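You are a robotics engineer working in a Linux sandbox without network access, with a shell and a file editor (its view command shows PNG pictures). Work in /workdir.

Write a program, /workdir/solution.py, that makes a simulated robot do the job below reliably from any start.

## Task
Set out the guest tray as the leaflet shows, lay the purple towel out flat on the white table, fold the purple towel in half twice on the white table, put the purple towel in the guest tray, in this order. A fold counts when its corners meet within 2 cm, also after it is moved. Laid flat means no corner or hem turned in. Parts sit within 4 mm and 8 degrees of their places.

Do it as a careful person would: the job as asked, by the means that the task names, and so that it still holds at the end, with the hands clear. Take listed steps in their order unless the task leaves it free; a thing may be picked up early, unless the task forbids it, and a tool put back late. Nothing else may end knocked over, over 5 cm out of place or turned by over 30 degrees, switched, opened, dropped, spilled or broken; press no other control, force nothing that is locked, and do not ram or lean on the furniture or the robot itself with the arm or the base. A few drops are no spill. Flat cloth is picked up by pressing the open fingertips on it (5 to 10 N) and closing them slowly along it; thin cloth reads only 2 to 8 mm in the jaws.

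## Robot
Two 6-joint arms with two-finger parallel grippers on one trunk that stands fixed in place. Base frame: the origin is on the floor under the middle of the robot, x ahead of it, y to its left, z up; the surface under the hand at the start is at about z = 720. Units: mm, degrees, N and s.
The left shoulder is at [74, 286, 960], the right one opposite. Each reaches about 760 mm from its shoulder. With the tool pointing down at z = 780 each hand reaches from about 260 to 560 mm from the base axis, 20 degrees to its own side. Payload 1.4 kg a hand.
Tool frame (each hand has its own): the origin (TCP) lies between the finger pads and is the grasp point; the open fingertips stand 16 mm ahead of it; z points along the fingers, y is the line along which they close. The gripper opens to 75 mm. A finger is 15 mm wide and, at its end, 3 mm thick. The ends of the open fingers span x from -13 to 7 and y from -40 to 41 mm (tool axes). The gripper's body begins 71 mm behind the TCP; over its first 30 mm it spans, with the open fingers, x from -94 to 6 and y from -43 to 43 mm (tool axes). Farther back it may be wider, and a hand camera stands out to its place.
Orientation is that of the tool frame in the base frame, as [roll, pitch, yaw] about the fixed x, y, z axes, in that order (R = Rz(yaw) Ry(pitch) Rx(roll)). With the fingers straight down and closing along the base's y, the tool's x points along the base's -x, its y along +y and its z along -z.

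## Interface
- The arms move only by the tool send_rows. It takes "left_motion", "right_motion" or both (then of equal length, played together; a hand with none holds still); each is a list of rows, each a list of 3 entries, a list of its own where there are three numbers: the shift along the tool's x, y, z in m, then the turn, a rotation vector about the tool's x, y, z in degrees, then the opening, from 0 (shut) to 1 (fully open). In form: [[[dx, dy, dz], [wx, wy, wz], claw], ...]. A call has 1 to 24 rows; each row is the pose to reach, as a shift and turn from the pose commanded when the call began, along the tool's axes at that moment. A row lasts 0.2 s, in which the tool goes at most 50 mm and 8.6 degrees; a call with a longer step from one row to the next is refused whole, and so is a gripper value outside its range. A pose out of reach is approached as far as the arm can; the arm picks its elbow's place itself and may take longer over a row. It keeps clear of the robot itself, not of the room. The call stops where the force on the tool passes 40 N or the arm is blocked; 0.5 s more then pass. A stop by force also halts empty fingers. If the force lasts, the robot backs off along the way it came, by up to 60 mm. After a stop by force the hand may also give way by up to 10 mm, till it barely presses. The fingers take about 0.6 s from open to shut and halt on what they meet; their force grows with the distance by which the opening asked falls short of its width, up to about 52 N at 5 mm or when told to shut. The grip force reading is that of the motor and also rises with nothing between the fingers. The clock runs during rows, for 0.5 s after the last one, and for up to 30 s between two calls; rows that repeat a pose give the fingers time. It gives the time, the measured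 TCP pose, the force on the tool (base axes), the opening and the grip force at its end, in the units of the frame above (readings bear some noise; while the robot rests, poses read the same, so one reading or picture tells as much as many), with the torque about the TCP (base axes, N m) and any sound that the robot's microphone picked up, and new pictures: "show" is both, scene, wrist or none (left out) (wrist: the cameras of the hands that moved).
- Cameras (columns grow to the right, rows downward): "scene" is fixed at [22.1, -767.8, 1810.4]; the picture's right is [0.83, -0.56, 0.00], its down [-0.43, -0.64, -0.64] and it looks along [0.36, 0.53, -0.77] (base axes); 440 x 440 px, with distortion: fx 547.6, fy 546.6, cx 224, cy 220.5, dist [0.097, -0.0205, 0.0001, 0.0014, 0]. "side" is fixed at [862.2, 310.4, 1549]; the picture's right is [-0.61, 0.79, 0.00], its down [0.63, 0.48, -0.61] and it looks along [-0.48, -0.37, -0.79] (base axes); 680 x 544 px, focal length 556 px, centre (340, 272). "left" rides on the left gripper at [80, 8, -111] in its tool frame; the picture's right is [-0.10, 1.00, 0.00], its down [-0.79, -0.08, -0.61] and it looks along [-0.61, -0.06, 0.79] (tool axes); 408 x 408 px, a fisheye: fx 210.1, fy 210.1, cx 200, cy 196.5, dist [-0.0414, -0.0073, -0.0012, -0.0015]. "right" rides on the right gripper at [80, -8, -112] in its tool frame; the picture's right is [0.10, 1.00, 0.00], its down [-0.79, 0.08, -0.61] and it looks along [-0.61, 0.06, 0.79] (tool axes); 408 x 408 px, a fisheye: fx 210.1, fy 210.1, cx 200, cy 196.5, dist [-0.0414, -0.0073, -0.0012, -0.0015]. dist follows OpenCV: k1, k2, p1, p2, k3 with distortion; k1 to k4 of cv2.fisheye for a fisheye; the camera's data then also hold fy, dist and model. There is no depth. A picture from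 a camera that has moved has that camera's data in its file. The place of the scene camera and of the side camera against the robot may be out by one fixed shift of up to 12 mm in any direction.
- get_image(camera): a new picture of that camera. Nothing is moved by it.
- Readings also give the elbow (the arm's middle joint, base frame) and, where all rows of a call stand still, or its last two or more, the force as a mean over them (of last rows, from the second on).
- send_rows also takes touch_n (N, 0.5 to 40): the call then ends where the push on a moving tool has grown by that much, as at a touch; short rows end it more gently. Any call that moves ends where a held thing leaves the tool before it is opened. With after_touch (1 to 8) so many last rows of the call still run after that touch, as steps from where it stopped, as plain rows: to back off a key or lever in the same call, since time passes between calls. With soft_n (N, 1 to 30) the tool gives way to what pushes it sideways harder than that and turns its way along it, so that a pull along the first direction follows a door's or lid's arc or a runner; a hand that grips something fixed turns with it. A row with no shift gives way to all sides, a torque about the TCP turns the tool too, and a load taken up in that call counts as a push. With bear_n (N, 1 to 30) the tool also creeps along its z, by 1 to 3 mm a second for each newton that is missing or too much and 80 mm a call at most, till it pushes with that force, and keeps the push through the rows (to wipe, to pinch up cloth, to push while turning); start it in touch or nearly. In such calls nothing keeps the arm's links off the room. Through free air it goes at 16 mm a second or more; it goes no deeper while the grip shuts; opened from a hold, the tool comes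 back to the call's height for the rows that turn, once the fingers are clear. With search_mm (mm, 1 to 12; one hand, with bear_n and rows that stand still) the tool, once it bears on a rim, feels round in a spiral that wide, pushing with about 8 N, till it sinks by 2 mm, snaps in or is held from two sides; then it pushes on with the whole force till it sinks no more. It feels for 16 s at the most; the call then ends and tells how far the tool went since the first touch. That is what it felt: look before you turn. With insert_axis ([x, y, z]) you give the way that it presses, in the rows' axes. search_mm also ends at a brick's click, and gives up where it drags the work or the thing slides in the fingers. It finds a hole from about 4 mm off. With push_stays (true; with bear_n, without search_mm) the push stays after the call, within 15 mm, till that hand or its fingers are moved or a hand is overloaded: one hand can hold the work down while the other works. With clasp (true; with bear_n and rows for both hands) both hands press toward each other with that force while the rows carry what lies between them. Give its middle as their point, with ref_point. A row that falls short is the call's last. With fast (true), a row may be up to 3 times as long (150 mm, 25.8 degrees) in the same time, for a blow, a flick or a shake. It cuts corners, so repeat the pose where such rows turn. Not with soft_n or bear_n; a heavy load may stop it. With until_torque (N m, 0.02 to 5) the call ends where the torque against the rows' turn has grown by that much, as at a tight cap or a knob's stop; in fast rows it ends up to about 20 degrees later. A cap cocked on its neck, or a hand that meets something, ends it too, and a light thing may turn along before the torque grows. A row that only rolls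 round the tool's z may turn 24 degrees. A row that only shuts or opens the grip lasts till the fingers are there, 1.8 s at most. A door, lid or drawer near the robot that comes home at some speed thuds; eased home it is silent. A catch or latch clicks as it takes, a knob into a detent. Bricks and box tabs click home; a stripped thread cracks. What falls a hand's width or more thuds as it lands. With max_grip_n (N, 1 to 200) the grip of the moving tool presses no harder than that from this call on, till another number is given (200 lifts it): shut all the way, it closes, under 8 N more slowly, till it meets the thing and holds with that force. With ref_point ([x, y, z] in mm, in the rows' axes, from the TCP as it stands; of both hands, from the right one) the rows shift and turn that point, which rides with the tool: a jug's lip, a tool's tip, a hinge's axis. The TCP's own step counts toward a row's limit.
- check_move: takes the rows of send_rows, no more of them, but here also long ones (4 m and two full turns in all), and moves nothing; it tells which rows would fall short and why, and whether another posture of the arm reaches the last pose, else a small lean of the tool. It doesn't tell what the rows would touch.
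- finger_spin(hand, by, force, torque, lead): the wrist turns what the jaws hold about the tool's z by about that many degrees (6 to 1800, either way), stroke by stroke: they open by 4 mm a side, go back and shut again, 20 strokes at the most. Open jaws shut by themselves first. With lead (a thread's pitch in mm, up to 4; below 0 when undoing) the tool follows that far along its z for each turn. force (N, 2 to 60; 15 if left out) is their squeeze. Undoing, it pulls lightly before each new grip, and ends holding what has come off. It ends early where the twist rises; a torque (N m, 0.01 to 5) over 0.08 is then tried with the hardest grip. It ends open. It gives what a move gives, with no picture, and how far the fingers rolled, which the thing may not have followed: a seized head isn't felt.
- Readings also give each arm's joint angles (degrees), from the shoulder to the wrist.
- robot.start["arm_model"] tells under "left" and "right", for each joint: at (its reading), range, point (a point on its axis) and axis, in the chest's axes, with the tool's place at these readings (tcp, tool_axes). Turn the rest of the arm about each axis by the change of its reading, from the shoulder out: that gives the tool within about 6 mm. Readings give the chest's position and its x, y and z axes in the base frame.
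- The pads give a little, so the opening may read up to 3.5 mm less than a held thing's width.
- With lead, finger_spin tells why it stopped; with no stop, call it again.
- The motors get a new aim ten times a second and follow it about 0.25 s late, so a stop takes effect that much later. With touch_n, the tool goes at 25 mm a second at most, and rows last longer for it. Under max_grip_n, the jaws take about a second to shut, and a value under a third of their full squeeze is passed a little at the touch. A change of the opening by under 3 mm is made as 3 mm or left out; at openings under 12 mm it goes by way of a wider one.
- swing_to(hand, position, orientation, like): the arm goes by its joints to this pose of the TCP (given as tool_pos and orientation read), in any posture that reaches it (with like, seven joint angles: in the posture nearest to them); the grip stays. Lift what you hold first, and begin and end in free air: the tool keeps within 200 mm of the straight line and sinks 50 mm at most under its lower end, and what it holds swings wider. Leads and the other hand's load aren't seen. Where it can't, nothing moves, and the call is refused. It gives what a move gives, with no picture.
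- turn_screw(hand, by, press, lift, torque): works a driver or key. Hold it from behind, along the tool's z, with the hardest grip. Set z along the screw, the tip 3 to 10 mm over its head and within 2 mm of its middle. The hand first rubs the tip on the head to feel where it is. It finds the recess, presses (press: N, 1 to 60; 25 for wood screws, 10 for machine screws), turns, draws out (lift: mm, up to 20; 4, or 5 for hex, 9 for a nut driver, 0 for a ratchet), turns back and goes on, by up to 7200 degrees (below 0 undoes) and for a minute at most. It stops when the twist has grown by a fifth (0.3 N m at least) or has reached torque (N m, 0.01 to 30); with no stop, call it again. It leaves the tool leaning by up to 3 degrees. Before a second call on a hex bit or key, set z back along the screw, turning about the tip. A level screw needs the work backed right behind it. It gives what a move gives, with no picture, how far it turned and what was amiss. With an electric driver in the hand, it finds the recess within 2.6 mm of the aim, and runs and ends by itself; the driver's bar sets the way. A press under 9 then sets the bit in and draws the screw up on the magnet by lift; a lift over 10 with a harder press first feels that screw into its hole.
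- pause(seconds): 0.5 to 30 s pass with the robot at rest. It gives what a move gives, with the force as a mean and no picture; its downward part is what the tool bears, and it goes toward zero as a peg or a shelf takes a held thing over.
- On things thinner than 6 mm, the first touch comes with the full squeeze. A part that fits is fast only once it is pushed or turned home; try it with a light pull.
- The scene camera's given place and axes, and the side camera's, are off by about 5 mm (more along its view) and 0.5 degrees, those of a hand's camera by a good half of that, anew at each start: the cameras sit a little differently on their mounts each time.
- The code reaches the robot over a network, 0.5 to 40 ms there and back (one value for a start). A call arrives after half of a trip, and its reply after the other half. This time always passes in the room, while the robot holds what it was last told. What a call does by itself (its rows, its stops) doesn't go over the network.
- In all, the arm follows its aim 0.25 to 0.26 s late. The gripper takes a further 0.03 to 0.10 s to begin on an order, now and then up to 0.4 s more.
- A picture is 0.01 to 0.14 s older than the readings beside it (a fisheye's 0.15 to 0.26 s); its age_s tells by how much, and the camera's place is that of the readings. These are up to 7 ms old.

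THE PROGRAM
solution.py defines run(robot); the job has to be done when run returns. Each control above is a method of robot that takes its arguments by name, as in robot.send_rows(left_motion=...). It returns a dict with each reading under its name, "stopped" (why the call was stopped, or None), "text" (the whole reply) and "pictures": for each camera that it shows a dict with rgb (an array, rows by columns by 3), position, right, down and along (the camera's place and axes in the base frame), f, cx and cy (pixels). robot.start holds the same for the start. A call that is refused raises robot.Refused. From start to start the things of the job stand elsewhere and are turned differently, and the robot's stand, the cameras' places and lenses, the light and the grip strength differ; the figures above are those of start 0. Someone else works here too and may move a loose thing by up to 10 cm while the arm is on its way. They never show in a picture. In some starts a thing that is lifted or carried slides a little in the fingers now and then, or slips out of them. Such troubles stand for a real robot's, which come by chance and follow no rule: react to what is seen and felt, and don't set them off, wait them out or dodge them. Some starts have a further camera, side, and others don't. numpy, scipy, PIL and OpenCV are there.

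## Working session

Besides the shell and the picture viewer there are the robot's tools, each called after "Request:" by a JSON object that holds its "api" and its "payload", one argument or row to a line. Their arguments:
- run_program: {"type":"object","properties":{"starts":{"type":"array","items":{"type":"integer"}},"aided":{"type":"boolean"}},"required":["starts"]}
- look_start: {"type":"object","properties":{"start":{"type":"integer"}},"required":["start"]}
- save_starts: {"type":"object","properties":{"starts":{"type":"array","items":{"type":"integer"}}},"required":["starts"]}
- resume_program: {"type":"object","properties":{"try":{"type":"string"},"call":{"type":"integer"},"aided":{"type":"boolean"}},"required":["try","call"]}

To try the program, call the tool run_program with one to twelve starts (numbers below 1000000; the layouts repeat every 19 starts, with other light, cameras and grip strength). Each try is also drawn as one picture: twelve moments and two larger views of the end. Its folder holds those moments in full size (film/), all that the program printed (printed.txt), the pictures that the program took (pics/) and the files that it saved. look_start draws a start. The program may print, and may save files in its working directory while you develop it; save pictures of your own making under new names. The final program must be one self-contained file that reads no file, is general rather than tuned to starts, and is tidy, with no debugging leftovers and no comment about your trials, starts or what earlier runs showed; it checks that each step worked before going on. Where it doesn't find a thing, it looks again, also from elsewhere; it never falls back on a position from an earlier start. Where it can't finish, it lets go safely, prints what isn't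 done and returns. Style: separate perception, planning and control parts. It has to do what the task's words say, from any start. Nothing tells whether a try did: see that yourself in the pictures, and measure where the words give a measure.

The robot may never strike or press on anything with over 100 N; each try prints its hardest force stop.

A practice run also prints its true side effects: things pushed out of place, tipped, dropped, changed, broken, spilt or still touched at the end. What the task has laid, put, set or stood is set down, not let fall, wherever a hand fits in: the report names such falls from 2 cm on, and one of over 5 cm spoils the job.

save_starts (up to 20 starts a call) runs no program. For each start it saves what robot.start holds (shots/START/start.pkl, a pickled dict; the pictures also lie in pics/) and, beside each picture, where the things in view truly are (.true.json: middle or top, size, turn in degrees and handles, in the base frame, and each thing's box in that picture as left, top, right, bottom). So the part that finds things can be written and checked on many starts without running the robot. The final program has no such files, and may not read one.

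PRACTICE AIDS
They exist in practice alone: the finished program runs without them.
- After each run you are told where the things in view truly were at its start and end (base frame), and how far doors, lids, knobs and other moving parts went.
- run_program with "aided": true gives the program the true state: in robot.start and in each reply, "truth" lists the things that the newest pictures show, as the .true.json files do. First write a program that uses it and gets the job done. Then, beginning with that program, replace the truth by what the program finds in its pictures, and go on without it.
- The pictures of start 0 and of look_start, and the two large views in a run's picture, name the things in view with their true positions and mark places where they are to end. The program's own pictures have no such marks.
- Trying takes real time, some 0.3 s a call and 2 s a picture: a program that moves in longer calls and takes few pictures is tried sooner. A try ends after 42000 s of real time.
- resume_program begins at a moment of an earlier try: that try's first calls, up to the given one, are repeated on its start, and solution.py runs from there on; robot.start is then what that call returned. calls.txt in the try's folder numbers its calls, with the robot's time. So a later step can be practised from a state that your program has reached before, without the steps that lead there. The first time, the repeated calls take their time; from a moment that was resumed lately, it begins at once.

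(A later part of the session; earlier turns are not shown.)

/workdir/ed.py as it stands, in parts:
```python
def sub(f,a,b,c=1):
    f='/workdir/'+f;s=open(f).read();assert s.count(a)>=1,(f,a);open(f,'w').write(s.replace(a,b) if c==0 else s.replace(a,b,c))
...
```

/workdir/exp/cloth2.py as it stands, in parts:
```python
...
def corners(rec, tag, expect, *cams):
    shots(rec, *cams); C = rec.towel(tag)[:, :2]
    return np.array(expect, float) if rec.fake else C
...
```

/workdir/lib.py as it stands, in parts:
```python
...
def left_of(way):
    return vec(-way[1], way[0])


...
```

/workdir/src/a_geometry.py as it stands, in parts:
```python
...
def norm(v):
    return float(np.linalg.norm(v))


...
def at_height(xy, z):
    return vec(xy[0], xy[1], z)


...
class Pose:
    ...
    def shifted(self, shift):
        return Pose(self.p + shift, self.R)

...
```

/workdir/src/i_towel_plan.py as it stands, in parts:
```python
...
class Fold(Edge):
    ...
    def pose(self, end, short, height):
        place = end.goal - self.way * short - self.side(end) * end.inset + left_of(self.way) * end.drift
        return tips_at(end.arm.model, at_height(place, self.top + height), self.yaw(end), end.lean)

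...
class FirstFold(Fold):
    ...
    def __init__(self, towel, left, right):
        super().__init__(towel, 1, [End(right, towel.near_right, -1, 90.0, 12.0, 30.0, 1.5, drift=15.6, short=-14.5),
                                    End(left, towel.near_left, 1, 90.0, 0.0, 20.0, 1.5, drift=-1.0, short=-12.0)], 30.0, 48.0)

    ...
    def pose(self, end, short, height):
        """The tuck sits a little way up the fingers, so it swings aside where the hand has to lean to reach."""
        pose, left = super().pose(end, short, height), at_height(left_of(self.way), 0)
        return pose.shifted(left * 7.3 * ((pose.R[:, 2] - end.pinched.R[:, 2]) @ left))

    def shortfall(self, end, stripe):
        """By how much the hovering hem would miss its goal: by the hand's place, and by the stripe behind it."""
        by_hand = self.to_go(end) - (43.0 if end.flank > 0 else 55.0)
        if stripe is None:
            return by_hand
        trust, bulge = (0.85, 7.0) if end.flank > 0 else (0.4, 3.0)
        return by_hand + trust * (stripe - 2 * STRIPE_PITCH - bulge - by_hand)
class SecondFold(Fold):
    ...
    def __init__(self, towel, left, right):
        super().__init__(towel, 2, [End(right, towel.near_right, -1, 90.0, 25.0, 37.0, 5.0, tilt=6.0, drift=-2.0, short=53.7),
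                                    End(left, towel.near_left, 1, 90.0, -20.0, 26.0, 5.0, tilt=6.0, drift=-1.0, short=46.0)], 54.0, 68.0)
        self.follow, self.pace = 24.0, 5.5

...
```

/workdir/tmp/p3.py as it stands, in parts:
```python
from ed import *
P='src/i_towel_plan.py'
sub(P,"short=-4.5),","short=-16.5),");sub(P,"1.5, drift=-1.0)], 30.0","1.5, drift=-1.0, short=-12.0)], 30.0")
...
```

```bash
cd /workdir; python - <<'E'
from ed import *
f='src/i_towel_plan.py'
sub(f,"drift=15.6, short=-14.5","drift=18.8, short=-14.5")
sub(f,"drift=-2.0, short=53.7","drift=-2.0, short=54.7")
sub(f,'''        pose, left = super().pose(end, short, height), at_height(left_of(self.way), 0)
        return pose.shifted(left * 7.3 * ((pose.R[:, 2] - end.pinched.R[:, 2]) @ left))
''','''        pose, left = super().pose(end, short, height), at_height(left_of(self.way), 0)
        swing = 7.3 * ((pose.R[:, 2] - end.pinched.R[:, 2]) @ left)
        return pose.shifted(left * (swing + (end.flank < 0) * self.misjudged()))

    def misjudged(self):
        """Both hems are equally long: where they don't seem to be, most of the error lies in the right corners."""
        right, left = self.ends
        return 0.7 * np.clip(norm(right.goal - left.goal) - norm(right.corner - left.corner), -9.0, 5.0)
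''')
E
python build.py final; cat src/a_geometry.py src/b_shapes.py src/b_shapes_parts.py src/c_camera.py src/d_tray.py
```

```text
import contextlib
import functools
import math
from dataclasses import dataclass, replace

import cv2
import numpy as np
from scipy import ndimage, optimize
from scipy.spatial.transform import Rotation

# =============================================================================
# Geometry
# =============================================================================

UP = np.array([0.0, 0.0, 1.0])
FINGERS_DOWN = np.diag([-1.0, 1.0, -1.0])


def vec(*values):
    return np.array(values, float)


def norm(v):
    return float(np.linalg.norm(v))


def unit(v):
    return np.asarray(v, float) / max(norm(v), 1e-9)


def at_height(xy, z):
    return vec(xy[0], xy[1], z)


def heading(v):
    return math.degrees(math.atan2(v[1], v[0]))


def direction(degrees):
    return vec(math.cos(math.radians(degrees)), math.sin(math.radians(degrees)))


def wrap(degrees, period=360.0):
    return (degrees + period / 2) % period - period / 2


def turn(rotation_vector):
    """Rotation matrix of a rotation vector in degrees."""
    return cv2.Rodrigues(np.radians(np.asarray(rotation_vector, float)))[0]


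def turn_vector(matrix):
    return Rotation.from_matrix(matrix).as_rotvec(degrees=True)


def hand_axes(yaw=0.0, lean=0.0, towards=None):
    """Fingers down, turned by yaw, their tips then swung by lean to the heading `towards`."""
    way = direction(yaw if towards is None else towards)
    return turn(vec(way[1], -way[0], 0.0) * lean) @ turn([0, 0, yaw]) @ FINGERS_DOWN


class Pose:
    """A rigid frame: place p in mm and axes R as columns."""

    def __init__(self, p=(0.0, 0.0, 0.0), R=None):
        self.p = np.array(p, float)
        self.R = np.eye(3) if R is None else np.array(R, float)

    def __matmul__(self, other):
        return Pose(self.p + self.R @ other.p, self.R @ other.R)

    def inverse(self):
        return Pose(-self.R.T @ self.p, self.R.T)

    def outward(self, points):
        return np.asarray(points, float) @ self.R.T + self.p

    def inward(self, points):
        return (np.asarray(points, float) - self.p) @ self.R

    def shifted(self, shift):
        return Pose(self.p + shift, self.R)

    def nudged(self, step):
        """Shifted by step[:3] and turned about its own origin by step[3:], in outer axes."""
        return Pose(self.p + step[:3], turn(step[3:]) @ self.R)

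    def step_to(self, other):
        return np.r_[other.p - self.p, turn_vector(other.R @ self.R.T)]

    def blend(self, other, share):
        return self.nudged(self.step_to(other) * share)

    @property
    def yaw(self):
        return heading(self.R[:, 0])


# =============================================================================
# Known shapes (mm). The world frame is the base frame, levelled on the tray.
# =============================================================================

TABLE = 720.0
BOARD = 728.0
TRAY_FLOOR = 734.0
TRAY_TOP = 754.0

# In the tray's frame: its middle is the origin, and the towel bay is on the +y side.
TRAY_HALF = vec(134.0, 153.0)
TRAY_WALL = 6.0
DIVIDER_Y = -36.1
BOTTLE_RINGS = [vec(x, -61.5) for x in (96.0, 32.0, -32.0, -96.0)]
JAR_RING = vec(63.8, -114.1)
DISH_FRAME = vec(-63.8, -114.2)
DISH_FRAME_HALF = vec(42.0, 30.0)
BAY = vec(0.0, 57.0)
BAY_HALF = vec(128.0, 90.0)
BOARD_MIDDLE = vec(-10.3, -77.3)
BOARD_HALF = vec(165.0, 240.0)

# In the tool frame, with y counted from a finger's pad.
FULL_OPENING = 75.0
FINGERTIP = 16.0
FINGER_Z = vec(14.0, 6.0, -4.0, -16.0, -28.0, -40.0, -60.0)
FINGER_BACK_X = vec(-7.1, -14.5, -21.6, -29.1, -36.2, -45.0, -80.0)
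FINGER_OUTER_Y = vec(-0.3, 2.3, 4.0, 6.1, 11.1, 16.1, 24.5)
FINGER_FRONT_X = 9.5
FINGER_END = vec(5.85, 1.5, FINGERTIP)
TIP_EDGE = np.array([(-13.0, 0.0, FINGERTIP), (7.0, 0.0, FINGERTIP)])

TOWEL_LENGTH = 410.0
TOWEL_WIDTH = 270.0
STRIPE_PITCH = TOWEL_LENGTH / 6
STRIPE_WIDTH = 8.0
LAYER = 4.5
@dataclass(frozen=True)
class Solid:
    """A box with rounded upright edges, or a cylinder, in a frame in the middle of its foot."""

    half: tuple
    rounding: float
    height: float

    @property
    def round(self):
        return self.rounding == self.half[0]

    def contour(self, z, inset=0.0, step=10.0):
        """Points all round at this height, so far inside the outer face."""
        angles = np.radians(np.arange(step / 2, 360.0, step))
        ways = np.c_[np.cos(angles), np.sin(angles)]
        flat = ways * max(self.rounding - inset, 0) + np.sign(ways) * (np.array(self.half) - max(self.rounding, inset))
        return np.c_[flat, np.full(len(flat), z)]

    def distance(self, points):
        """How far these points are outside of it."""
        flat = np.abs(points[..., :2]) - (np.array(self.half) - self.rounding)
        aside = np.linalg.norm(np.maximum(flat, 0), axis=-1) + np.minimum(flat.max(axis=-1), 0) - self.rounding
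        beyond = np.abs(points[..., 2] - self.height / 2) - self.height / 2
        return np.hypot(np.maximum(aside, 0), np.maximum(beyond, 0)) + np.minimum(np.maximum(aside, beyond), 0)


@dataclass(frozen=True)
class Shape(Solid):
    """A kind of part: its convex pieces as (paint, (height, inset) of their contours), and how it is held."""

    pieces: tuple
    grip: tuple
    grip_width: float
    openings: tuple


BOTTLE = Shape((15.5, 15.5), 15.5, 85.0,
               (("colour", ((0, 0.5), (2, 0), (18.5, 0))), ("white", ((18.5, 0), (49, 0))),
                ("colour", ((49, 0), (59, 0), (66, 1.3), (70, 5))), ("white", ((70, 5), (85, 5)))),
               (0.0, 0.0, 46.0), 31.0, (60.0, 46.0, 38.0))
DISH = Shape((39.7, 27.5), 9.0, 16.0, (("white", ((15.9, 0.5), (16, 0.5))), ("white", ((0, 2.7), (2, 1.7), (15.9, 0.5)))),
             (37.5, 0.0, 22.0), 4.0, (26.0, 16.0))
SOAP = Shape((31.2, 18.6), 6.7, 23.0, (("colour", ((2, 4.5), (3.3, 1.3), (6.5, 0), (18.5, 0), (21.7, 1.3), (23, 4.5))),),
             (0.0, 0.0, 30.5), 62.0, (75.0, 69.0))
JAR = Shape((24.2, 24.2), 24.2, 56.5, (("pads", ((3, 5.2), (43, 5.2))), ("glass", ((0, 0), (56.5, 0)))),
            (0.0, 0.0, 43.0), 48.0, (72.0, 62.0))
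LID = Shape((24.5, 24.5), 24.5, 18.0, (("colour", ((6, 0), (17, 0), (18, 1))),), (0.0, 0.0, 21.0), 49.0, (72.0, 62.0))


@dataclass(eq=False)
class Part:
    """A part with its seat in the tray's frame, and its pose where it was last seen.

    `depth` is how far it sinks below the rim of its seat, `hue_range` how far its colour may be from `hue`,
    and its least saturation. `base` is the part that it is set on, if any.
    """

    name: str
    shape: Shape
    seat: np.ndarray
    depth: float
    hue: float = None
    hue_range: tuple = None
    base: "Part" = None
    pose: Pose = None


def part_points(shape):
    return np.vstack([shape.contour(z, step=30.0) for z in np.linspace(0, shape.height, 4)])


def others_of(part, parts):
    """All but this part, the one that it is set on, and the one that is set on it."""
    return [other for other in parts if part not in (other, other.base) and other is not part.base]


def leaflet_parts():
    """The parts in the order in which the leaflet has them set out."""
    rings = [at_height(ring, TRAY_FLOOR) for ring in BOTTLE_RINGS]
    dish = Part("soap dish", DISH, at_height(DISH_FRAME, TRAY_FLOOR), 5.0)
    jar = Part("jar", JAR, at_height(JAR_RING, TRAY_FLOOR), 12.0)
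    return [Part("shampoo bottle", BOTTLE, rings[0], 14.0, 106, (20, 0.28)),
            Part("conditioner bottle", BOTTLE, rings[1], 14.0, 218, (24, 0.28)),
            Part("body wash bottle", BOTTLE, rings[2], 14.0, 20, (8, 0.42)),
            Part("lotion bottle", BOTTLE, rings[3], 14.0, 343, (22, 0.2)),
            dish, Part("soap", SOAP, dish.seat + UP * 5, 11.0, 52, (8, 0.35), dish),
            jar, Part("lid", LID, jar.seat + UP * 49.5, 6.5, 35, (8, 0.22), jar)]




# =============================================================================
# Perception: pictures and edges
# =============================================================================

WHITE = 170.0


def sample(image, pixels):
    """Bilinear values of an image at an array of (column, row) pairs."""
    flat = pixels.reshape(-1, 2).astype(np.float32)
    padded = np.zeros((-(-len(flat) // 512) * 512 or 512, 2), np.float32)
    padded[:len(flat)] = flat
    values = cv2.remap(image, padded.reshape(-1, 512, 2), None, cv2.INTER_LINEAR, borderMode=cv2.BORDER_REPLICATE)
    return values.reshape((-1,) + image.shape[2:])[:len(flat)].reshape(pixels.shape[:-1] + image.shape[2:])


def camera_pose(picture):
    left, _, right = np.linalg.svd(np.array([picture["right"], picture["down"], picture["along"]], float).T)
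    return Pose(picture["position"], left @ right)


class View:
    """A picture of a hand's fisheye camera, white-balanced on the table, with where it was taken from."""

    def __init__(self, picture, camera, mount, opening, whites):
        self.focal = vec(picture["f"], picture.get("fy", picture["f"]))
        self.centre = vec(picture["cx"], picture["cy"])
        self.bend = np.array(picture["dist"], float)
        self.camera, self.mount, self.opening = camera, mount, opening
        raw = np.asarray(picture["rgb"], np.float32)
        self.hidden = self._behind_gripper(raw.shape[:2])
        self.rgb = raw * (WHITE / self._table_colour(raw, whites))
        self.grey = self.rgb.mean(axis=2)
        hsv = cv2.cvtColor(cv2.GaussianBlur(self.rgb, (0, 0), 0.8), cv2.COLOR_RGB2HSV)
        self.hue, self.saturation, self.value = cv2.split(hsv)

    @property
    def hand(self):
        return self.camera @ self.mount.inverse()

    def _distorted(self, angle):
        square = np.minimum(angle * angle, 2.0)
        return 1 + square * np.polyval(self.bend[::-1], square)

    def project(self, points, camera=None):
        local = (camera or self.camera).inward(points)
        off_axis = np.hypot(local[..., 0], local[..., 1]) + 1e-9
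        angle = np.arctan2(off_axis, local[..., 2])
        return local[..., :2] * (angle * self._distorted(angle) / off_axis)[..., None] * self.focal + self.centre

    def sight(self, pixels):
        """World directions in which these pixels look."""
        flat = (np.asarray(pixels, float) - self.centre) / self.focal
        radius = np.linalg.norm(flat, axis=-1) + 1e-9
        angle = radius
        for _ in range(8):
            angle = radius / self._distorted(angle)
        local = np.concatenate([flat * (np.sin(angle) / radius)[..., None], np.cos(angle)[..., None]], axis=-1)
        return local @ self.camera.R.T

    def on_plane(self, pixels, z):
        way = self.sight(pixels)
        return self.camera.p + way * ((z - self.camera.p[2]) / np.minimum(way[..., 2], -1e-3))[..., None]

    def shows(self, pixels):
        return sample(self.hidden, pixels) < 0.1

    def coloured(self, hue, width, saturation, value=30.0):
        near = np.abs(wrap(self.hue - hue)) < width
        return (near & (self.saturation > saturation) & (self.value > value)).astype(np.float32)

    def pale(self, value=95.0):
        return ((self.saturation < 0.2) & (self.value > value)).astype(np.float32)

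    def unknown(self):
        """Pixels that show the robot itself, or nothing."""
        dark = ((self.value < 70) & (self.saturation < 0.22)).astype(np.uint8)
        return np.maximum(self.hidden, cv2.morphologyEx(dark, cv2.MORPH_OPEN, np.ones((5, 5))))

    def _behind_gripper(self, shape):
        rows, columns = np.indices(shape)
        mask = (np.hypot(columns - self.centre[0], rows - self.centre[1]) > 0.99 * self.focal[0]).astype(np.uint8)
        mask[int(self.project(vec(5.0, 0.0, -52.0), self.mount)[1]):] = 1
        for side in (1, -1):
            inner, outer, end = finger_outline(self.opening, side, FINGER_Z)
            corners = self.project(np.vstack([end, outer, inner[::-1]]), self.mount)
            cv2.fillPoly(mask, [np.round(corners).astype(np.int32)], 1)
        return cv2.dilate(mask, np.ones((5, 5)), borderValue=1).astype(np.float32)

    def _table_colour(self, raw, whites):
        """As bright as in this picture, and of the hue that it has had in most; `whites` gathers them."""
        rows, columns = np.indices(raw.shape[:2])[:, ::4, ::4]
        colours = raw[::4, ::4]
        top, low = colours.max(axis=2), colours.min(axis=2)
        downward = self.sight(np.stack([columns, rows], axis=-1))[..., 2] < -0.5
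        table = downward & (self.hidden[::4, ::4] == 0) & (top > 95) & (top - low < 0.25 * top)
        if table.sum() > 50:
            whites.append(np.median(colours[table], axis=0))
        if not whites:
            return np.full(3, WHITE, np.float32)
        return (np.median([white / white.mean() for white in whites], axis=0) * whites[-1].mean()).astype(np.float32)


class Fit:
    """Fitted parameters, their information matrix, and how many of the edge points in sight agree."""

    def __init__(self, values, information, agreeing, in_sight):
        self.values, self.information = values, information
        self.agreeing, self.in_sight = int(agreeing), int(in_sight)
        self.share = agreeing / max(in_sight, 1)


def outward_normals(pixels, ahead):
    along = ahead - pixels
    along /= np.linalg.norm(along, axis=1)[:, None] + 1e-9
    return np.c_[along[:, 1], -along[:, 0]]


def fit_edges(edges_at, spread, reaches, start=None):
    """Moves a model till its outline lies on edges in the picture.

    edges_at(values) gives (trace, normals, in_sight, rate): trace(values) are the outline's pixels, and
    rate(spots) tells how much each spot along each normal looks like that edge. The values are expected
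    within `spread` of zero; `reaches` are the search lengths in pixels, round by round.
    """
    values = np.zeros(len(spread)) if start is None else np.array(start, float)
    prior = np.diag(1.0 / np.asarray(spread, float) ** 2)
    for reach in reaches:
        trace, normals, in_sight, rate = edges_at(values)
        pixels = trace(values)
        offsets = np.linspace(-reach, reach, 2 * min(int(4 * reach), 20) + 1)
        rating = rate(pixels[:, None] + normals[:, None] * offsets[None, :, None])
        if reach > 3:
            rating = rating * np.exp(-0.35 * (offsets / reach) ** 2)
        best = rating.argmax(axis=1)
        found = in_sight & (rating.max(axis=1) > 0) & (best > 0) & (best < len(offsets) - 1)
        slopes = np.stack([np.sum((trace(values + 0.1 * axis) - pixels) * normals, axis=1) / 0.1
                           for axis in np.eye(len(values))], axis=1)[found]
        misses = offsets[best][found]
        step = np.zeros(len(values))
        for scale in (reach, reach / 2, reach / 4, reach / 4):
            weights = 1 / (1 + ((misses - slopes @ step) / scale) ** 2) ** 2
            information = slopes.T @ (slopes * weights[:, None])
            step = np.linalg.solve(information + prior, slopes.T @ (weights * misses) - prior @ values)
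        values = values + step
    return Fit(values, information, np.sum(np.abs(misses - slopes @ step) < 0.8), in_sight.sum())


def finger_outline(opening, side, heights):
    """Inner edge, outer edge and end of one finger as its own camera sees it, in the tool frame."""
    pad, same = opening / 2, np.ones(len(heights))
    inner = np.c_[np.interp(-heights, -FINGER_Z, FINGER_BACK_X), same * side * (pad + 0.6), heights]
    outer = np.c_[same * FINGER_FRONT_X, side * (pad + np.interp(-heights, -FINGER_Z, FINGER_OUTER_Y)), heights]
    return inner, outer, (FINGER_END + vec(0, pad, 0)) * vec(1, side, 1)


def measure_mount(view, given):
    """Where the camera sits on its hand, from the outline of the open fingers; None if that isn't clear."""
    heights = np.arange(11.0, -40.0, -2.0)
    points, ahead = [], []
    for side in (1, -1):
        inner, outer, end = finger_outline(view.opening, side, heights)
        inner_ahead = finger_outline(view.opening, side, heights + 0.5 * side)[0]
        outer_ahead = finger_outline(view.opening, side, heights - 0.5 * side)[1]
        points += [inner, outer, [end] * 4]
        ahead += [inner_ahead, outer_ahead, [end + vec(0, 0.5, 0)] * 4]
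    points, ahead = np.vstack(points), np.vstack(ahead)

    def edges_at(values):
        normals = outward_normals(view.project(points, given.nudged(values)), view.project(ahead, given.nudged(values)))

        def rate(spots):
            step = sample(view.grey, spots + normals[:, None]) - sample(view.grey, spots - normals[:, None])
            finger = sample(view.value, spots - 2.5 * normals[:, None]) < 85
            return (step - 8) * finger

        return lambda v: view.project(points, given.nudged(v)), normals, np.ones(len(points), bool), rate

    fit = fit_edges(edges_at, vec(4, 4, 4, 0.3, 0.3, 0.3), (12, 8, 5, 3, 2, 2))
    return fit.values if fit.share > 0.6 else None


# =============================================================================
# Perception: the tray
# =============================================================================


def on_floor(xy, yaw=0.0, z=0.0):
    return Pose(at_height(xy, z), turn([0, 0, yaw]))


def bamboo(view):
    return view.coloured(33, 15, 0.36, 45)


def tray_ridges():
    """Points on the tops of the tray's walls and rings, with the way across and the half width there."""
    ridges = []
    x, y = TRAY_HALF - TRAY_WALL / 2
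    for first, last in (((-x, -y), (-x, y)), ((x, -y), (x, y)), ((-x, -y), (x, -y)), ((-x, y), (x, y)),
                        ((-x, DIVIDER_Y), (x, DIVIDER_Y))):
        along = unit(np.subtract(last, first))
        for length in np.arange(8.0, norm(np.subtract(last, first)) - 6, 6.0):
            ridges.append([*(first + along * length), TRAY_TOP, along[1], -along[0], 0, TRAY_WALL / 2])
    for middle, radius, top in [(ring, 17.9, 748.0) for ring in BOTTLE_RINGS] + [(JAR_RING, 26.7, 746.2)]:
        for angle in range(0, 360, 12):
            ridges.append([*(middle + direction(angle) * radius), top, *direction(angle), 0, 1.5])
    ridges = np.array(ridges)
    return ridges[:, :3], ridges[:, 3:6], ridges[:, 6]


RIDGES = tray_ridges()


def fit_tray(view, tray, spread, reaches):
    """The shift and turn of the camera that lays the tray's ridges on those in the picture."""
    points, across, half_widths = tray.outward(RIDGES[0]), RIDGES[1] @ tray.R.T, RIDGES[2]
    warmth = view.rgb[..., 0] - 0.7 * view.rgb[..., 2]
    wood = bamboo(view)

    def edges_at(values):
        camera = view.camera.nudged(values)
        pixels = view.project(points, camera)
        normals = outward_normals(pixels, view.project(points + np.cross(across, UP), camera))
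        along = np.c_[-normals[:, 1], normals[:, 0]]
        scale = np.abs(np.sum((view.project(points + across, camera) - pixels) * normals, axis=1))
        half = np.maximum(half_widths * scale, 0.9)

        def rate(spots):
            def level(offset):
                return sum(sample(warmth, spots + (normals * offset[:, None] + along * k)[:, None]) for k in (-1, 0, 1)) / 3

            flanks = [np.maximum(level(side * (half - 0.8)) - level(side * (half + 0.9)) + 3, 0) for side in (1, -1)]
            ridge = 2 * np.sqrt(flanks[0] * flanks[1]) - 11
            return np.minimum(ridge, 55) * (sample(wood, spots) > 0.3) * view.shows(spots)

        return lambda v: view.project(points, view.camera.nudged(v)), normals, view.shows(pixels), rate

    return fit_edges(edges_at, spread, reaches)


def search_tray(view, yaws=(0.0,)):
    """Rough pose of the tray: the best match of its shape in a map of what is bamboo; None if there is none."""
    cell = 6.0
    xs, ys = np.arange(0.0, 900.0, cell), np.arange(-750.0, 450.0, cell)
    grid = np.stack(np.meshgrid(xs, ys, [TRAY_TOP - 8], indexing="ij"), axis=-1)[:, :, 0]
    pixels = view.project(grid)
    evidence = (2 * sample(bamboo(view), pixels) - 1) * (1 - sample(view.unknown(), pixels))
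    around = np.stack(np.meshgrid(*[np.arange(-40, 41) * cell] * 2, [0.0], indexing="ij"), axis=-1)[:, :, 0]
    best, pose = 0.3, None
    for yaw in yaws:
        outside = (np.abs(on_floor((0, 0), yaw).inward(around)[..., :2]) - TRAY_HALF).max(axis=-1)
        shape = np.where(outside < 0, 1.0, np.where(outside < 30, -1.0, 0.0)).astype(np.float32)
        match = cv2.filter2D(evidence, -1, shape / np.abs(shape).sum(), borderType=cv2.BORDER_CONSTANT)
        i, j = np.unravel_index(match.argmax(), match.shape)
        if match[i, j] > best:
            best, pose = match[i, j], on_floor((xs[i], ys[j]), yaw)
    return pose


def match_tray_area(view, tray):
    """The camera's pose that lays the tray's area on the bamboo in the picture, good to a few pixels."""
    flat = np.stack(np.meshgrid(np.arange(-175.0, 180, 10), np.arange(-195.0, 200, 10)), axis=-1).reshape(-1, 2)
    inside = np.all(np.abs(flat) < TRAY_HALF + 2, axis=1)
    points = tray.outward(np.c_[flat, np.full(len(flat), TRAY_TOP - 4)])
    known = 1 - view.unknown()
    values = np.zeros(6)
    for blur in (8.0, 4.0, 2.0):
        wood = cv2.GaussianBlur(bamboo(view) * known, (0, 0), blur) / (cv2.GaussianBlur(known, (0, 0), blur) + 1e-3)
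        seen = sample(known, view.project(points, view.camera.nudged(values))) > 0.9

        def misses(v):
            return np.r_[sample(wood, view.project(points[seen], view.camera.nudged(v))) - inside[seen],
                         v / vec(25, 25, 10, 5, 5, 5)]

        for _ in range(5):
            slopes = np.stack([(misses(values + e) - misses(values - e)) / (2 * e.sum())
                               for e in np.diag([2, 2, 2, 0.5, 0.5, 0.5])], axis=1)
            values = values - np.linalg.solve(slopes.T @ slopes, slopes.T @ misses(values))
    return view.camera.nudged(values)
```

```bash
cd /workdir; cat src/i0_part_plan.py src/j_control.py src/k_scene.py
```

```text
# =============================================================================
# Planning: the parts
# =============================================================================

MOST_LEAN = 62.0
EASING_OPENING = 36.0


def hand_points(opening):
    """Points over the fingers, the gripper's body and its camera, in the tool frame."""
    points = []
    for z in np.arange(FINGERTIP, -66.0, -6.0):
        back = min(np.interp(-z, -FINGER_Z, FINGER_BACK_X), -12.0)
        thick = max(np.interp(-z, -FINGER_Z, FINGER_OUTER_Y), 3.0)
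        points += [(x, side * (opening / 2 + y), z) for x in np.linspace(back, FINGER_FRONT_X - 2, 3 + int(-back / 14))
                   for y in (0, thick) for side in (1, -1)]
    points += [(x, y, -71) for x in np.linspace(-94, 10, 8) for y in np.linspace(-50, 50, 7)]
    points += [(x, y, -94) for x in np.linspace(30, 105, 6) for y in np.linspace(-30, 30, 5)]
    points += [(-94, y, z) for y in np.linspace(-45, 45, 5) for z in np.arange(-91, -200, -20)]
    points += [(x, y, -160) for x in (-40, 20, 105) for y in (-50, 0, 50)]
    return np.array(points, float)


def clear_of_trunk(hand):
    """How far the gripper keeps in front of the robot's trunk, with room to turn."""
    points = hand.outward([(x, y, z) for x in (-94, 105) for y in (-42, 42) for z in (-90, -200)])
    return np.maximum(points[:, 0] - 178, np.abs(points[:, 1]) - 470).min()


def clear_of_pedestal(hand):
    """How far the gripper keeps off the block that the trunk stands on."""
    x, y, z = hand.outward([(x, y, z) for x in (-76, 8) for y in (-59, 59) for z in (-71, -110)]
                           + [(x, 0, z) for x in (50, 85) for z in (-105, -140)] + [(0, -40, 10), (0, 40, 10)]).T
    return np.max([x - 170, np.abs(y) - 470, z - 875], axis=0).min()


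def swing_of(model, hand):
    """The hand's yaw, counted through the middle of the range of its wrist."""
    outward = heading(hand.p - model.base)
    return outward + wrap(heading(hand.R[:, 1]) - 90 - outward)


def way_between(model, start, goal):
    """Poses from start to goal that turn the hand the way that its wrist can, and keep it clear of the trunk."""
    swing = swing_of(model, goal) - swing_of(model, start)
    unswung = Pose(goal.p, turn(UP * -swing) @ goal.R)
    count = 1 + int(max(abs(swing) / 20, norm(start.step_to(unswung)[3:]) / 20, norm(goal.p - start.p) / 60))
    poses = [start.blend(unswung, k / count).nudged(np.r_[0, 0, 0, UP * swing * k / count]) for k in range(1, count)]
    return [pose.shifted(vec(max(-clear_of_trunk(pose), 0), 0, 0)) for pose in poses] + [goal]


class Surroundings:
    """What the right hand and its load have to keep clear of. The leaflet leans behind the board and these points."""

    def __init__(self, scene, parts, before_leaflet=()):
        self.board, self.tray, self.bay_taken = scene.board, scene.tray, scene.bay_taken
        self.leaflet_x = max([BOARD_HALF[0] + 15] + [self.board.inward(point)[0] for point in before_leaflet])
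        self.things = standing_solids(scene.tray, parts)
        self.solids = self.things + [
            (scene.board.shifted(UP * (TABLE - 100)), Solid(BOARD_HALF + 500, 0.0, 100.0)),
            (scene.board.shifted(UP * TABLE), Solid(BOARD_HALF, 0.0, BOARD - TABLE)),
            (scene.tray.shifted(UP * BOARD), Solid(TRAY_HALF, 0.0, TRAY_FLOOR - BOARD))]
        self.solids += [(scene.tray @ on_floor(ring, z=TRAY_FLOOR), Solid((radius, radius), radius, 14.0))
                        for ring, radius in [(ring, 19.4) for ring in BOTTLE_RINGS] + [(JAR_RING, 28.2)]]
        self.solids.append((scene.tray @ on_floor(DISH_FRAME, z=TRAY_FLOOR), Solid(DISH_FRAME_HALF, 0.0, 4.0)))

    def distance(self, points):
        return min(solid.distance(pose.inward(points)).min() for pose, solid in self.solids)

    def gap(self, points):
        """The least distance of these points from the things and from the leaflet."""
        x, _, z = self.board.inward(points).T
        return min((self.leaflet_x + 0.5 * np.maximum(z - TABLE, 70) - x).min(), self.distance(points))

    def way_over(self, model, points, start, goal, margin):
        """Poses that take these points on the hand up, across at the least height that clears all, and down."""
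        way = [at_level(pose, 0.0) for pose in [start] + way_between(model, start, goal)]
        swept = np.vstack([a.blend(b, share).outward(points) for a, b in zip(way, way[1:]) for share in np.linspace(0, 1, 6)])
        z = min(start.p[2], goal.p[2])
        while z < 930 and self.distance(swept + UP * z) < margin:
            z += 5
        across = [at_level(pose, z) for pose in way]
        return [at_level(start, max(z, start.p[2]))] + across[1:-1] + [at_level(goal, max(z, goal.p[2])), goal]

    def free_spots(self, part):
        """Places away from where it is now where a part can be set aside, the roomiest first."""
        def crowding(spot):
            room = min(solid.distance(pose.inward(spot.p + UP * 12)) for pose, solid in self.things)
            return abs(spot.p[0] - 380) / 20 - min(room, 100.0) + max(100 - norm(spot.p - part.pose.p), 0) * upright

        upright = tilt_of(part.pose) < 40
        spots = [self.board @ on_floor((x, y), z=BOARD) for x in range(-90, 130, 20) for y in range(-200, -110, 20)]
        if not self.bay_taken:
            spots += [self.tray @ on_floor((x, y), z=TRAY_FLOOR) for x in range(-70, 90, 35) for y in (35, 70)]
        if part.hue is not None:
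            spots += [self.board @ on_floor((x, -305), z=TABLE) for x in range(-70, 90, 35)]
        return sorted(spots, key=crowding)[:9:3]

    def lying_spots(self, part, shoulder):
        """Poses to lay a toppled part down in, its top toward the shoulder: from there the hand can stand it up."""
        lying = Pose(vec(-part.shape.height / 2, 0, part.shape.half[0]), turn([0, 90, 0]))
        spots = [Pose(spot.p) @ on_floor((0, 0), heading(shoulder - spot.p) + askew) @ lying
                 for spot in self.free_spots(part)[:2] for askew in (0, 35, -35, 70, -70)]
        return [spot for spot in spots if tilt_of(part.pose) > 40 and norm(spot.R[:, 2] - part.pose.R[:, 2]) + norm(spot.p - part.pose.p) / 100 > 0.5]


@dataclass
class Grasp:
    """How the hand takes a part, in the part's frame, how wide it is there, with which opening, and where the part is to be set."""

    grip: Pose
    width: float
    opening: float
    target: Pose


def handling_cost(model, hand, gap):
    """What speaks against a pose of the hand that leaves this gap; infinite if it is ruled out."""
    if gap < 1.5 or clear_of_pedestal(hand) < -10 or lean_of(hand) > MOST_LEAN:
        return math.inf
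    room = min(model.room(hand), model.room(hand.shifted(UP * 80)))
    if room < 3:
        return math.inf
    askew = abs(swing_of(model, hand) - heading(hand.p - model.base))
    return 60 / (gap + 0.5) + 25 / room + askew / 60 + lean_of(hand) / 8 + max(8 - clear_of_pedestal(hand), 0) / 2


def spins(part, target, held, model, others):
    """(cost, pose) of the ways to turn a part that is held like this when it is set on the target, the best first."""
    points, choices = hand_points(release_opening(part)), []
    for spin in np.arange(0.0, 360.0, 15.0 if part.shape.round else 180.0):
        pose = target @ on_floor((0, 0), spin)
        hand = pose @ held.inverse()
        if abs(hand.R[2, 1]) < 0.25:
            choices.append((handling_cost(model, hand, min(others.gap(hand.outward(points)), 14.0)), pose))
    return sorted((choice for choice in choices if choice[0] < math.inf), key=lambda choice: choice[0])


def easing_strokes(model, seat):
    """Hand poses over the dish, in it, and pushing it a little beyond its seat to each side; the fingers' backs slope."""
    places = [(0, 0, 45)] + [(x, y, 10.5) for x, y in ((0, 0), (21, 0), (-21, 0), (0, 0), (0, -25), (0, 23), (0, 0))]
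    return [tips_level_at(model, seat.outward(place), seat.yaw - 90) for place in places]


def release_opening(part):
    return min(part.shape.grip_width + 13.0, FULL_OPENING)


def grips(part, crosswise):
    """(grip, width) of the ways to take a part; with `crosswise` also those that won't do at its seat.

    A hold is a point so far up from the shape's grip that lies so far ahead of the TCP.
    """
    shape, tilt = part.shape, tilt_of(part.pose)
    leans = (0, 8, -8, 16, -16, 24, -24, 32) if tilt < 12 else (0, 15, -15, 30, -30, 45, -45, 60, -60, 75, -75, 90, -90, 105, -105)
    if shape.height < 50:
        holds = [(-9, 9)]
    else:
        holds = [(0, 0)] if tilt < 40 else [(0, 0), (0, 9), (-16, 9), (14, 9), (-32, 11), (0, 13)]
    for lean in leans:
        for up, back in holds:
            for yaw in np.arange(0.0, 360.0, 15.0) if shape.round else (90.0, -90.0):
                for end in (0.0, 180.0) if shape is DISH else (0.0,):
                    grip = Pose(shape.grip + UP * up, hand_axes(yaw, lean)) @ Pose(UP * -back)
                    yield on_floor((0, 0), end) @ grip, shape.grip_width
        if crosswise and shape is SOAP:
            yield from [(Pose(shape.grip, hand_axes(yaw, lean)), 2 * shape.half[1]) for yaw in (0.0, 180.0)]


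def plan_grasps(part, target, model, others, crosswise):
    """The grasps that leave room both where the part is and at the target, the roomiest first."""
    shape, choices, at_target = part.shape, [], {}
    for grip, width in grips(part, crosswise):
        hand = part.pose @ grip
        kind = tuple(np.round(np.r_[grip.R[2], grip.p[2]], 2)) if shape.round else len(at_target)
        if abs(hand.R[2, 1]) > 0.2 or lean_of(hand) > MOST_LEAN or at_target.get(kind) == []:
            continue
        openings = [opening + width - shape.grip_width for opening in shape.openings]
        gaps = [min(others.gap(hand.outward(hand_points(opening))), (opening - width) / 2) for opening in openings]
        shut = others.gap(hand.outward(hand_points(width))) if max(gaps) > 1.5 else 0.0
        cost = handling_cost(model, hand, min(max(gaps), 2 * shut))
        if cost < math.inf and kind not in at_target:
            at_target[kind] = spins(part, target, grip.inverse(), model, others)
        if cost < math.inf and at_target[kind]:
            choices.append((cost + at_target[kind][0][0], Grasp(grip, width, openings[int(np.argmax(gaps))], at_target[kind][0][1])))
    return [grasp for _, grasp in sorted(choices, key=lambda choice: choice[0])]


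# =============================================================================
# Control: moving the true hands through the world
# =============================================================================

MOST_ROWS = 24
JOINT_STEP = vec(7.5, 7.5, 7.5, 7.5, 7.5, 10.0)


class Trouble(Exception):
    """A step did not work."""


def in_steps(starts, waypoints, stride, swing, least=1):
    """Poses for one row each, taking several hands together in straight lines through their waypoints."""
    rows = []
    for goals in waypoints:
        steps = [start.step_to(goal) for start, goal in zip(starts, goals)]
        count = max(least, *[math.ceil(max(norm(step[:3]) / stride, norm(step[3:]) / swing)) for step in steps])
        rows += [[start.blend(goal, (k + 1) / count) for start, goal in zip(starts, goals)] for k in range(count)]
        starts = goals
    return rows


@dataclass
class Aim:
    """What an arm is told: the pose as its motors read it, the opening, and how hard the fingertips press down.

    `wish` is the true pose that this is meant to bring about, `slack` the side of its friction that each joint
    is on, and `spare` what else its aim needs to be ahead of it.
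    """

    pose: Pose
    opening: float
    press: float = 0.0
    wish: Pose = None
    slack: np.ndarray = 0.0
    spare: np.ndarray = 0.0
    rows: int = 1


class Body:
    """The robot's controls, with its latest readings."""

    def __init__(self, robot):
        self.robot = robot
        self.left, self.right = Arm(self, "left"), Arm(self, "right")
        self.take(robot.start)

    def take(self, readings):
        self.readings = readings
        for arm in (self.left, self.right):
            arm.joints = arm.model.joints_of(readings, arm.side)
            arm.width = float(readings[arm.side + "_gripper_width"])
            arm.force = np.array(readings[arm.side + "_force"], float)

    def send(self, aims, **options):
        """Sends {arm: [aim for each row]}; gives why the call ended early, or None."""
        motions = {arm.side + "_motion": arm.rows_for(own) for arm, own in aims.items()}
        self.take(self.robot.send_rows(**motions, **options))
        ended = self.readings["stopped"] or next((key for key in self.readings if "out of reach" in key), None)
        for arm, own in aims.items():
            arm.aim = own[-1]
            if ended:
                arm.aim = Aim(read_pose(self.readings, arm.side), own[-1].opening)
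        return ended

    def move(self, goals, stride=35.0, swing=7.0, rows=1, dwell=0, opening=None, press=None, **options):
        """Takes {arm: [waypoints]} together in straight lines, in at least so many rows, while the opening and
        the press change evenly to the given ones. Gives why that ended early, or None."""
        arms = list(goals)
        count = max(len(own) for own in goals.values())
        waypoints = [[own[min(k, len(own) - 1)] for own in goals.values()] for k in range(count)]
        starts = [arm.stand for arm in arms]
        path = in_steps(starts, waypoints, stride, swing)
        if len(path) < rows:
            path = [[start.blend(goal, (k + 1) / rows) for start, goal in zip(starts, waypoints[-1])] for k in range(rows)]
        ramp = np.r_[np.arange(1, len(path) + 1) / len(path), np.ones(dwell)]
        path += [path[-1]] * dwell
        wishes = {}
        for k, arm in enumerate(arms):
            openings = arm.aim.opening + (0 if opening is None else opening - arm.aim.opening) * ramp
            presses = arm.aim.press + (0 if press is None else press - arm.aim.press) * ramp
            wishes[arm] = list(zip([poses[k] for poses in path], openings, presses))
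        done, ended = 0, None
        while done < len(path) and not ended:
            aims = {arm: [arm.aim] for arm in arms}
            for together in zip(*[arm.aims_for(wishes[arm][done:done + MOST_ROWS]) for arm in arms]):
                parts = in_steps([own[-1].pose for own in aims.values()], [[aim.pose for aim in together]], 48.0, 8.4,
                                 min(max(aim.rows for aim in together), 8))
                if len(aims[arms[0]]) + len(parts) > MOST_ROWS + 1:
                    break
                for k, (own, aim) in enumerate(zip(aims.values(), together)):
                    own += [replace(aim, pose=poses[k]) for poses in parts]
                done += 1
            ended = self.send({arm: own[1:] for arm, own in aims.items()}, **options)
        return ended

    def settle(self, goals, tolerance=1.0, tries=3, **options):
        """Takes out what the soft joints leave of the way to {arm: pose}."""
        for _ in range(tries):
            off = {arm: [goal] for arm, goal in goals.items() if norm((arm.pose.p - goal.p) * vec(1, 1, 0.5)) > tolerance}
            if off:
                self.move(off, dwell=1, **options)

    def shift(self, arms, shift, **options):
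        return self.move({arm: [arm.stand.shifted(shift)] for arm in arms}, **options)

    def jaws(self, arms, opening, **options):
        """Takes the fingers there with the hands at rest."""
        return self.send({arm: [replace(arm.aim, opening=opening)] for arm in arms}, **options)

    def pause(self, seconds):
        self.take(self.robot.pause(seconds=seconds))


class Arm:
    """One arm, spoken to in poses of its true hand in the world."""

    def __init__(self, body, side):
        start = body.robot.start
        self.body, self.side = body, side
        self.model = ArmModel(start, side)
        self.given_mount = read_pose(start, side).inverse() @ camera_pose(start["pictures"][side])
        self.mount = self.given_mount
        self.mount_errors, self.whites = [], []
        self.joints = self.width = self.force = None
        self.aim = Aim(read_pose(start, side), FULL_OPENING)

    @property
    def pose(self):
        return self.model.true_chain(self.joints)[0]

    @property
    def tip(self):
        return self.pose.outward(UP * FINGERTIP)

    @property
    def stand(self):
        """Where the next move starts. Pressed fingertips stick, so their place tells little about the aim."""
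        return self.aim.wish if self.aim.press else self.pose

    def aims_for(self, wishes):
        """Aims that take the true hand from where it is through these (pose, opening, press).

        Each joint keeps the lead that its aim has over it in free air. The lead is changed by what
        friction takes where the joint turns back, and by what the joint gives under the press.
        """
        model, joints, slack, spare = self.model, self.joints, self.aim.slack, self.aim.spare
        if self.aim.press:
            joints = self._joints_for(self.aim.wish, joints)
        else:
            told = model.solve(self.aim.pose, joints, model.chain)
            spare = 0.0 if told is None else told - joints - model.lead(joints, slack, 0.0)
        aims = []
        for pose, opening, press in wishes:
            before, joints = joints, self._joints_for(pose, joints)
            slack = np.clip(slack + (joints - before) / 0.15, -1, 1)
            told = model.chain(joints + spare + model.lead(joints, slack, press))[0]
            rows = int(np.max(np.abs(joints - before) / JOINT_STEP) + 0.9) or 1
            aims.append(Aim(told, opening, press, pose, slack, spare, rows))
        return aims

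    def _joints_for(self, pose, near):
        """Where the arm is too short for the pose, the hand leans outward till it gets there."""
        outward = direction(heading(pose.p - self.model.base))
        for lean in range(0, 50, 2):
            joints = self.model.solve(Pose(pose.p, turn(vec(outward[1], -outward[0], 0) * lean) @ pose.R), near)
            if joints is not None and self.model.to_stops(joints)[2:4].min() > 1.0:
                return joints
        raise Trouble(f"the {self.side} hand can't reach {np.round(pose.p)}")

    def move(self, *waypoints, **options):
        return self.body.move({self: waypoints}, **options)

    def shift(self, shift, **options):
        return self.move(self.stand.shifted(shift), **options)

    def settle(self, goal, **options):
        self.body.settle({self: goal}, **options)

    def jaws(self, opening, **options):
        return self.body.jaws([self], opening, **options)

    def ease_to(self, goal, tries=4):
        """Comes to a pose finely: each joint arrives the way that it will go on turning when the hand sinks."""
        for _ in range(tries):
            joints = self._joints_for(goal, self.joints)
            higher = self._joints_for(goal.shifted(UP * 3), joints)
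            run_up = self.model.true_chain(higher + np.where(higher - joints > 0.01, 0.4, -0.4))[0]
            ended = self.move(run_up, run_up, goal, stride=12, dwell=2)
            trace("  ease", goal.step_to(self.pose) * 10)  #dev
            if norm(self.pose.p - goal.p) > 10:
                ended = ended or "something is in its way"
            if ended or norm((self.pose.p - goal.p)[:2]) < 0.6:
                break
        return ended

    def can_reach(self, *waypoints):
        """Whether the robot would let the hand go through these poses to the last one."""
        aims = self.aims_for([(pose, self.aim.opening, 0.0) for pose in waypoints[-MOST_ROWS:]])
        reply = self.body.robot.check_move(**{self.side + "_motion": self.rows_for(aims)})
        "short" in reply["text"] and trace("  reach", reply["text"][26:150])  #dev
        return not any("would fall short" in key for key in reply)

    def rows_for(self, aims):
        steps = [self.aim.pose.inverse() @ aim.pose for aim in aims]
        return [[(step.p / 1000).tolist(), turn_vector(step.R).tolist(), float(np.clip(aim.opening / FULL_OPENING, 0, 1))]
                for step, aim in zip(steps, aims)]

    def learn_touch(self, z):
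        """The fingertips stand on something of this height."""
        before = self.pose
        self.model.learn_height(self.joints, vec(-6 * np.sign(before.R[2, 0]), 0, FINGERTIP), z)
        self.aim.wish = self.pose @ before.inverse() @ self.stand

    def picture(self):
        picture = self.body.robot.get_image(camera=self.side)["pictures"][self.side]
        return View(picture, self.pose @ self.mount, self.mount, self.width, self.whites)

    def learn_mount(self, view):
        errors = measure_mount(view, self.given_mount)
        if errors is not None:
            self.mount_errors.append(errors)
            self.mount = view.mount = self.given_mount.nudged(np.median(self.mount_errors, axis=0))


# =============================================================================
# The job: finding the tray, and teaching each arm where it truly is
# =============================================================================

# Places from the tray's middle, heights, yaws and leans; the last two of each hand are spares.
TEACHING_STATIONS = {
    "left": ((-20, 150, 890, -70, 10), (70, 130, 860, -20, 15), (20, 110, 900, 50, 0), (0, 170, 930, -40, 15), (0, 150, 900, 10, 0)),
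    "right": ((0, -120, 930, 0, 10), (0, -60, 880, -60, 0), (20, 0, 880, 30, 20), (-30, 130, 880, 80, 25), (0, 0, 940, 0, 0), (0, -80, 900, 45, 10)),
}


class Scene:
    """Where the tray and its board are. Every picture that shows the tray refines the model of its arm."""

    def __init__(self, body):
        self.body = body
        self.tray = self.board = None
        self.bay_taken = False

    def look(self, arm):
        view = arm.picture()
        fit = fit_tray(view, self.tray, vec(3, 3, 3, 0.6, 0.6, 0.6), (5, 3, 2, 2))
        if fit.share < 0.4 and fit.agreeing < 150 and self._find_moved_tray(view):
            return view
        if fit.agreeing > 45 and fit.share > 0.4:
            view.camera = view.camera.nudged(fit.values)
            arm.model.learn(arm.joints, arm.mount, view.camera, fit.information)
        return view

    def _find_moved_tray(self, view):
        rough = search_tray(view, self.tray.yaw + np.arange(-30.0, 31.0, 5.0))
        if rough is None:
            return False
        fit = fit_tray(view, rough, vec(15, 15, 1, 0.2, 0.2, 4), (10, 7, 5, 3, 2, 2))
        if fit.agreeing < 150 or fit.share < 0.6:
            return False
        tray = view.camera @ view.camera.nudged(fit.values).inverse() @ rough
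        self.tray = on_floor(tray.outward(UP * TRAY_TOP), tray.yaw)
        return True

    def sight_tray(self, arm):
        """Teaches an arm that may still be far off; tells whether its picture showed the tray."""
        view = arm.picture()
        arm.learn_mount(view)
        tray = self.tray or search_tray(view)
        if tray is None:
            return False
        for start in (view.camera, match_tray_area(view, tray)):
            view.camera = start
            for reaches in ((12, 9, 7, 5, 3, 2), (4, 3, 2, 2)):
                fit = fit_tray(view, tray, vec(60, 60, 60, 10, 10, 10), reaches)
                view.camera = view.camera.nudged(fit.values)
            if fit.agreeing > 130 and fit.share > 0.55:
                if self.tray is None:
                    self.tray, self.board = tray, tray @ on_floor(BOARD_MIDDLE)
                arm.model.learn(arm.joints, arm.mount, view.camera, fit.information)
                return True
        return False

    def find_tray(self):
        left, right = self.body.left, self.body.right
        if self.sight_tray(left) or self.sight_tray(right):
            return
        for y in (-200.0, -350.0, -80.0):
            right.move(Pose((380, y, 980), hand_axes()), dwell=2)
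            if self.sight_tray(right):
                return
        raise Trouble("the tray isn't found")

    def teach(self, arm):
        """Shows the tray to the hand's camera in several postures."""
        stations, seen = TEACHING_STATIONS[arm.side], 0
        for x, y, z, yaw, lean in stations:
            pose = in_reach(arm.model, self.tray.p + vec(x, y, z), yaw, lean)
            if arm.model.room(pose) > 2:
                arm.move(pose, dwell=2)
                seen += self.sight_tray(arm)
            if seen == len(stations) - 2:
                break
        if seen < 2:
            raise Trouble(f"the {arm.side} hand's camera doesn't show the tray clearly")

    def get_ready(self):
        left = self.body.left
        self.find_tray()
        self.teach(left)
        left.move(in_reach(left.model, (330, max(self.tray.p[1] + 450, 250), 930), 0.0, 10.0))
        self.teach(self.body.right)
        self.centre_on_robot()

    def centre_on_robot(self):
        """The tray was first placed by an arm that hadn't been taught; it is where both shoulders come out right."""
        models = [self.body.left.model, self.body.right.model]
        for _ in range(12):
            shift = -np.mean([model.errors[9:12] for model in models], axis=0) * vec(1, 1, 0)
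            self.tray, self.board = self.tray.shifted(shift), self.board.shifted(shift)
            for model in models:
                model.shift_sightings(shift)
```

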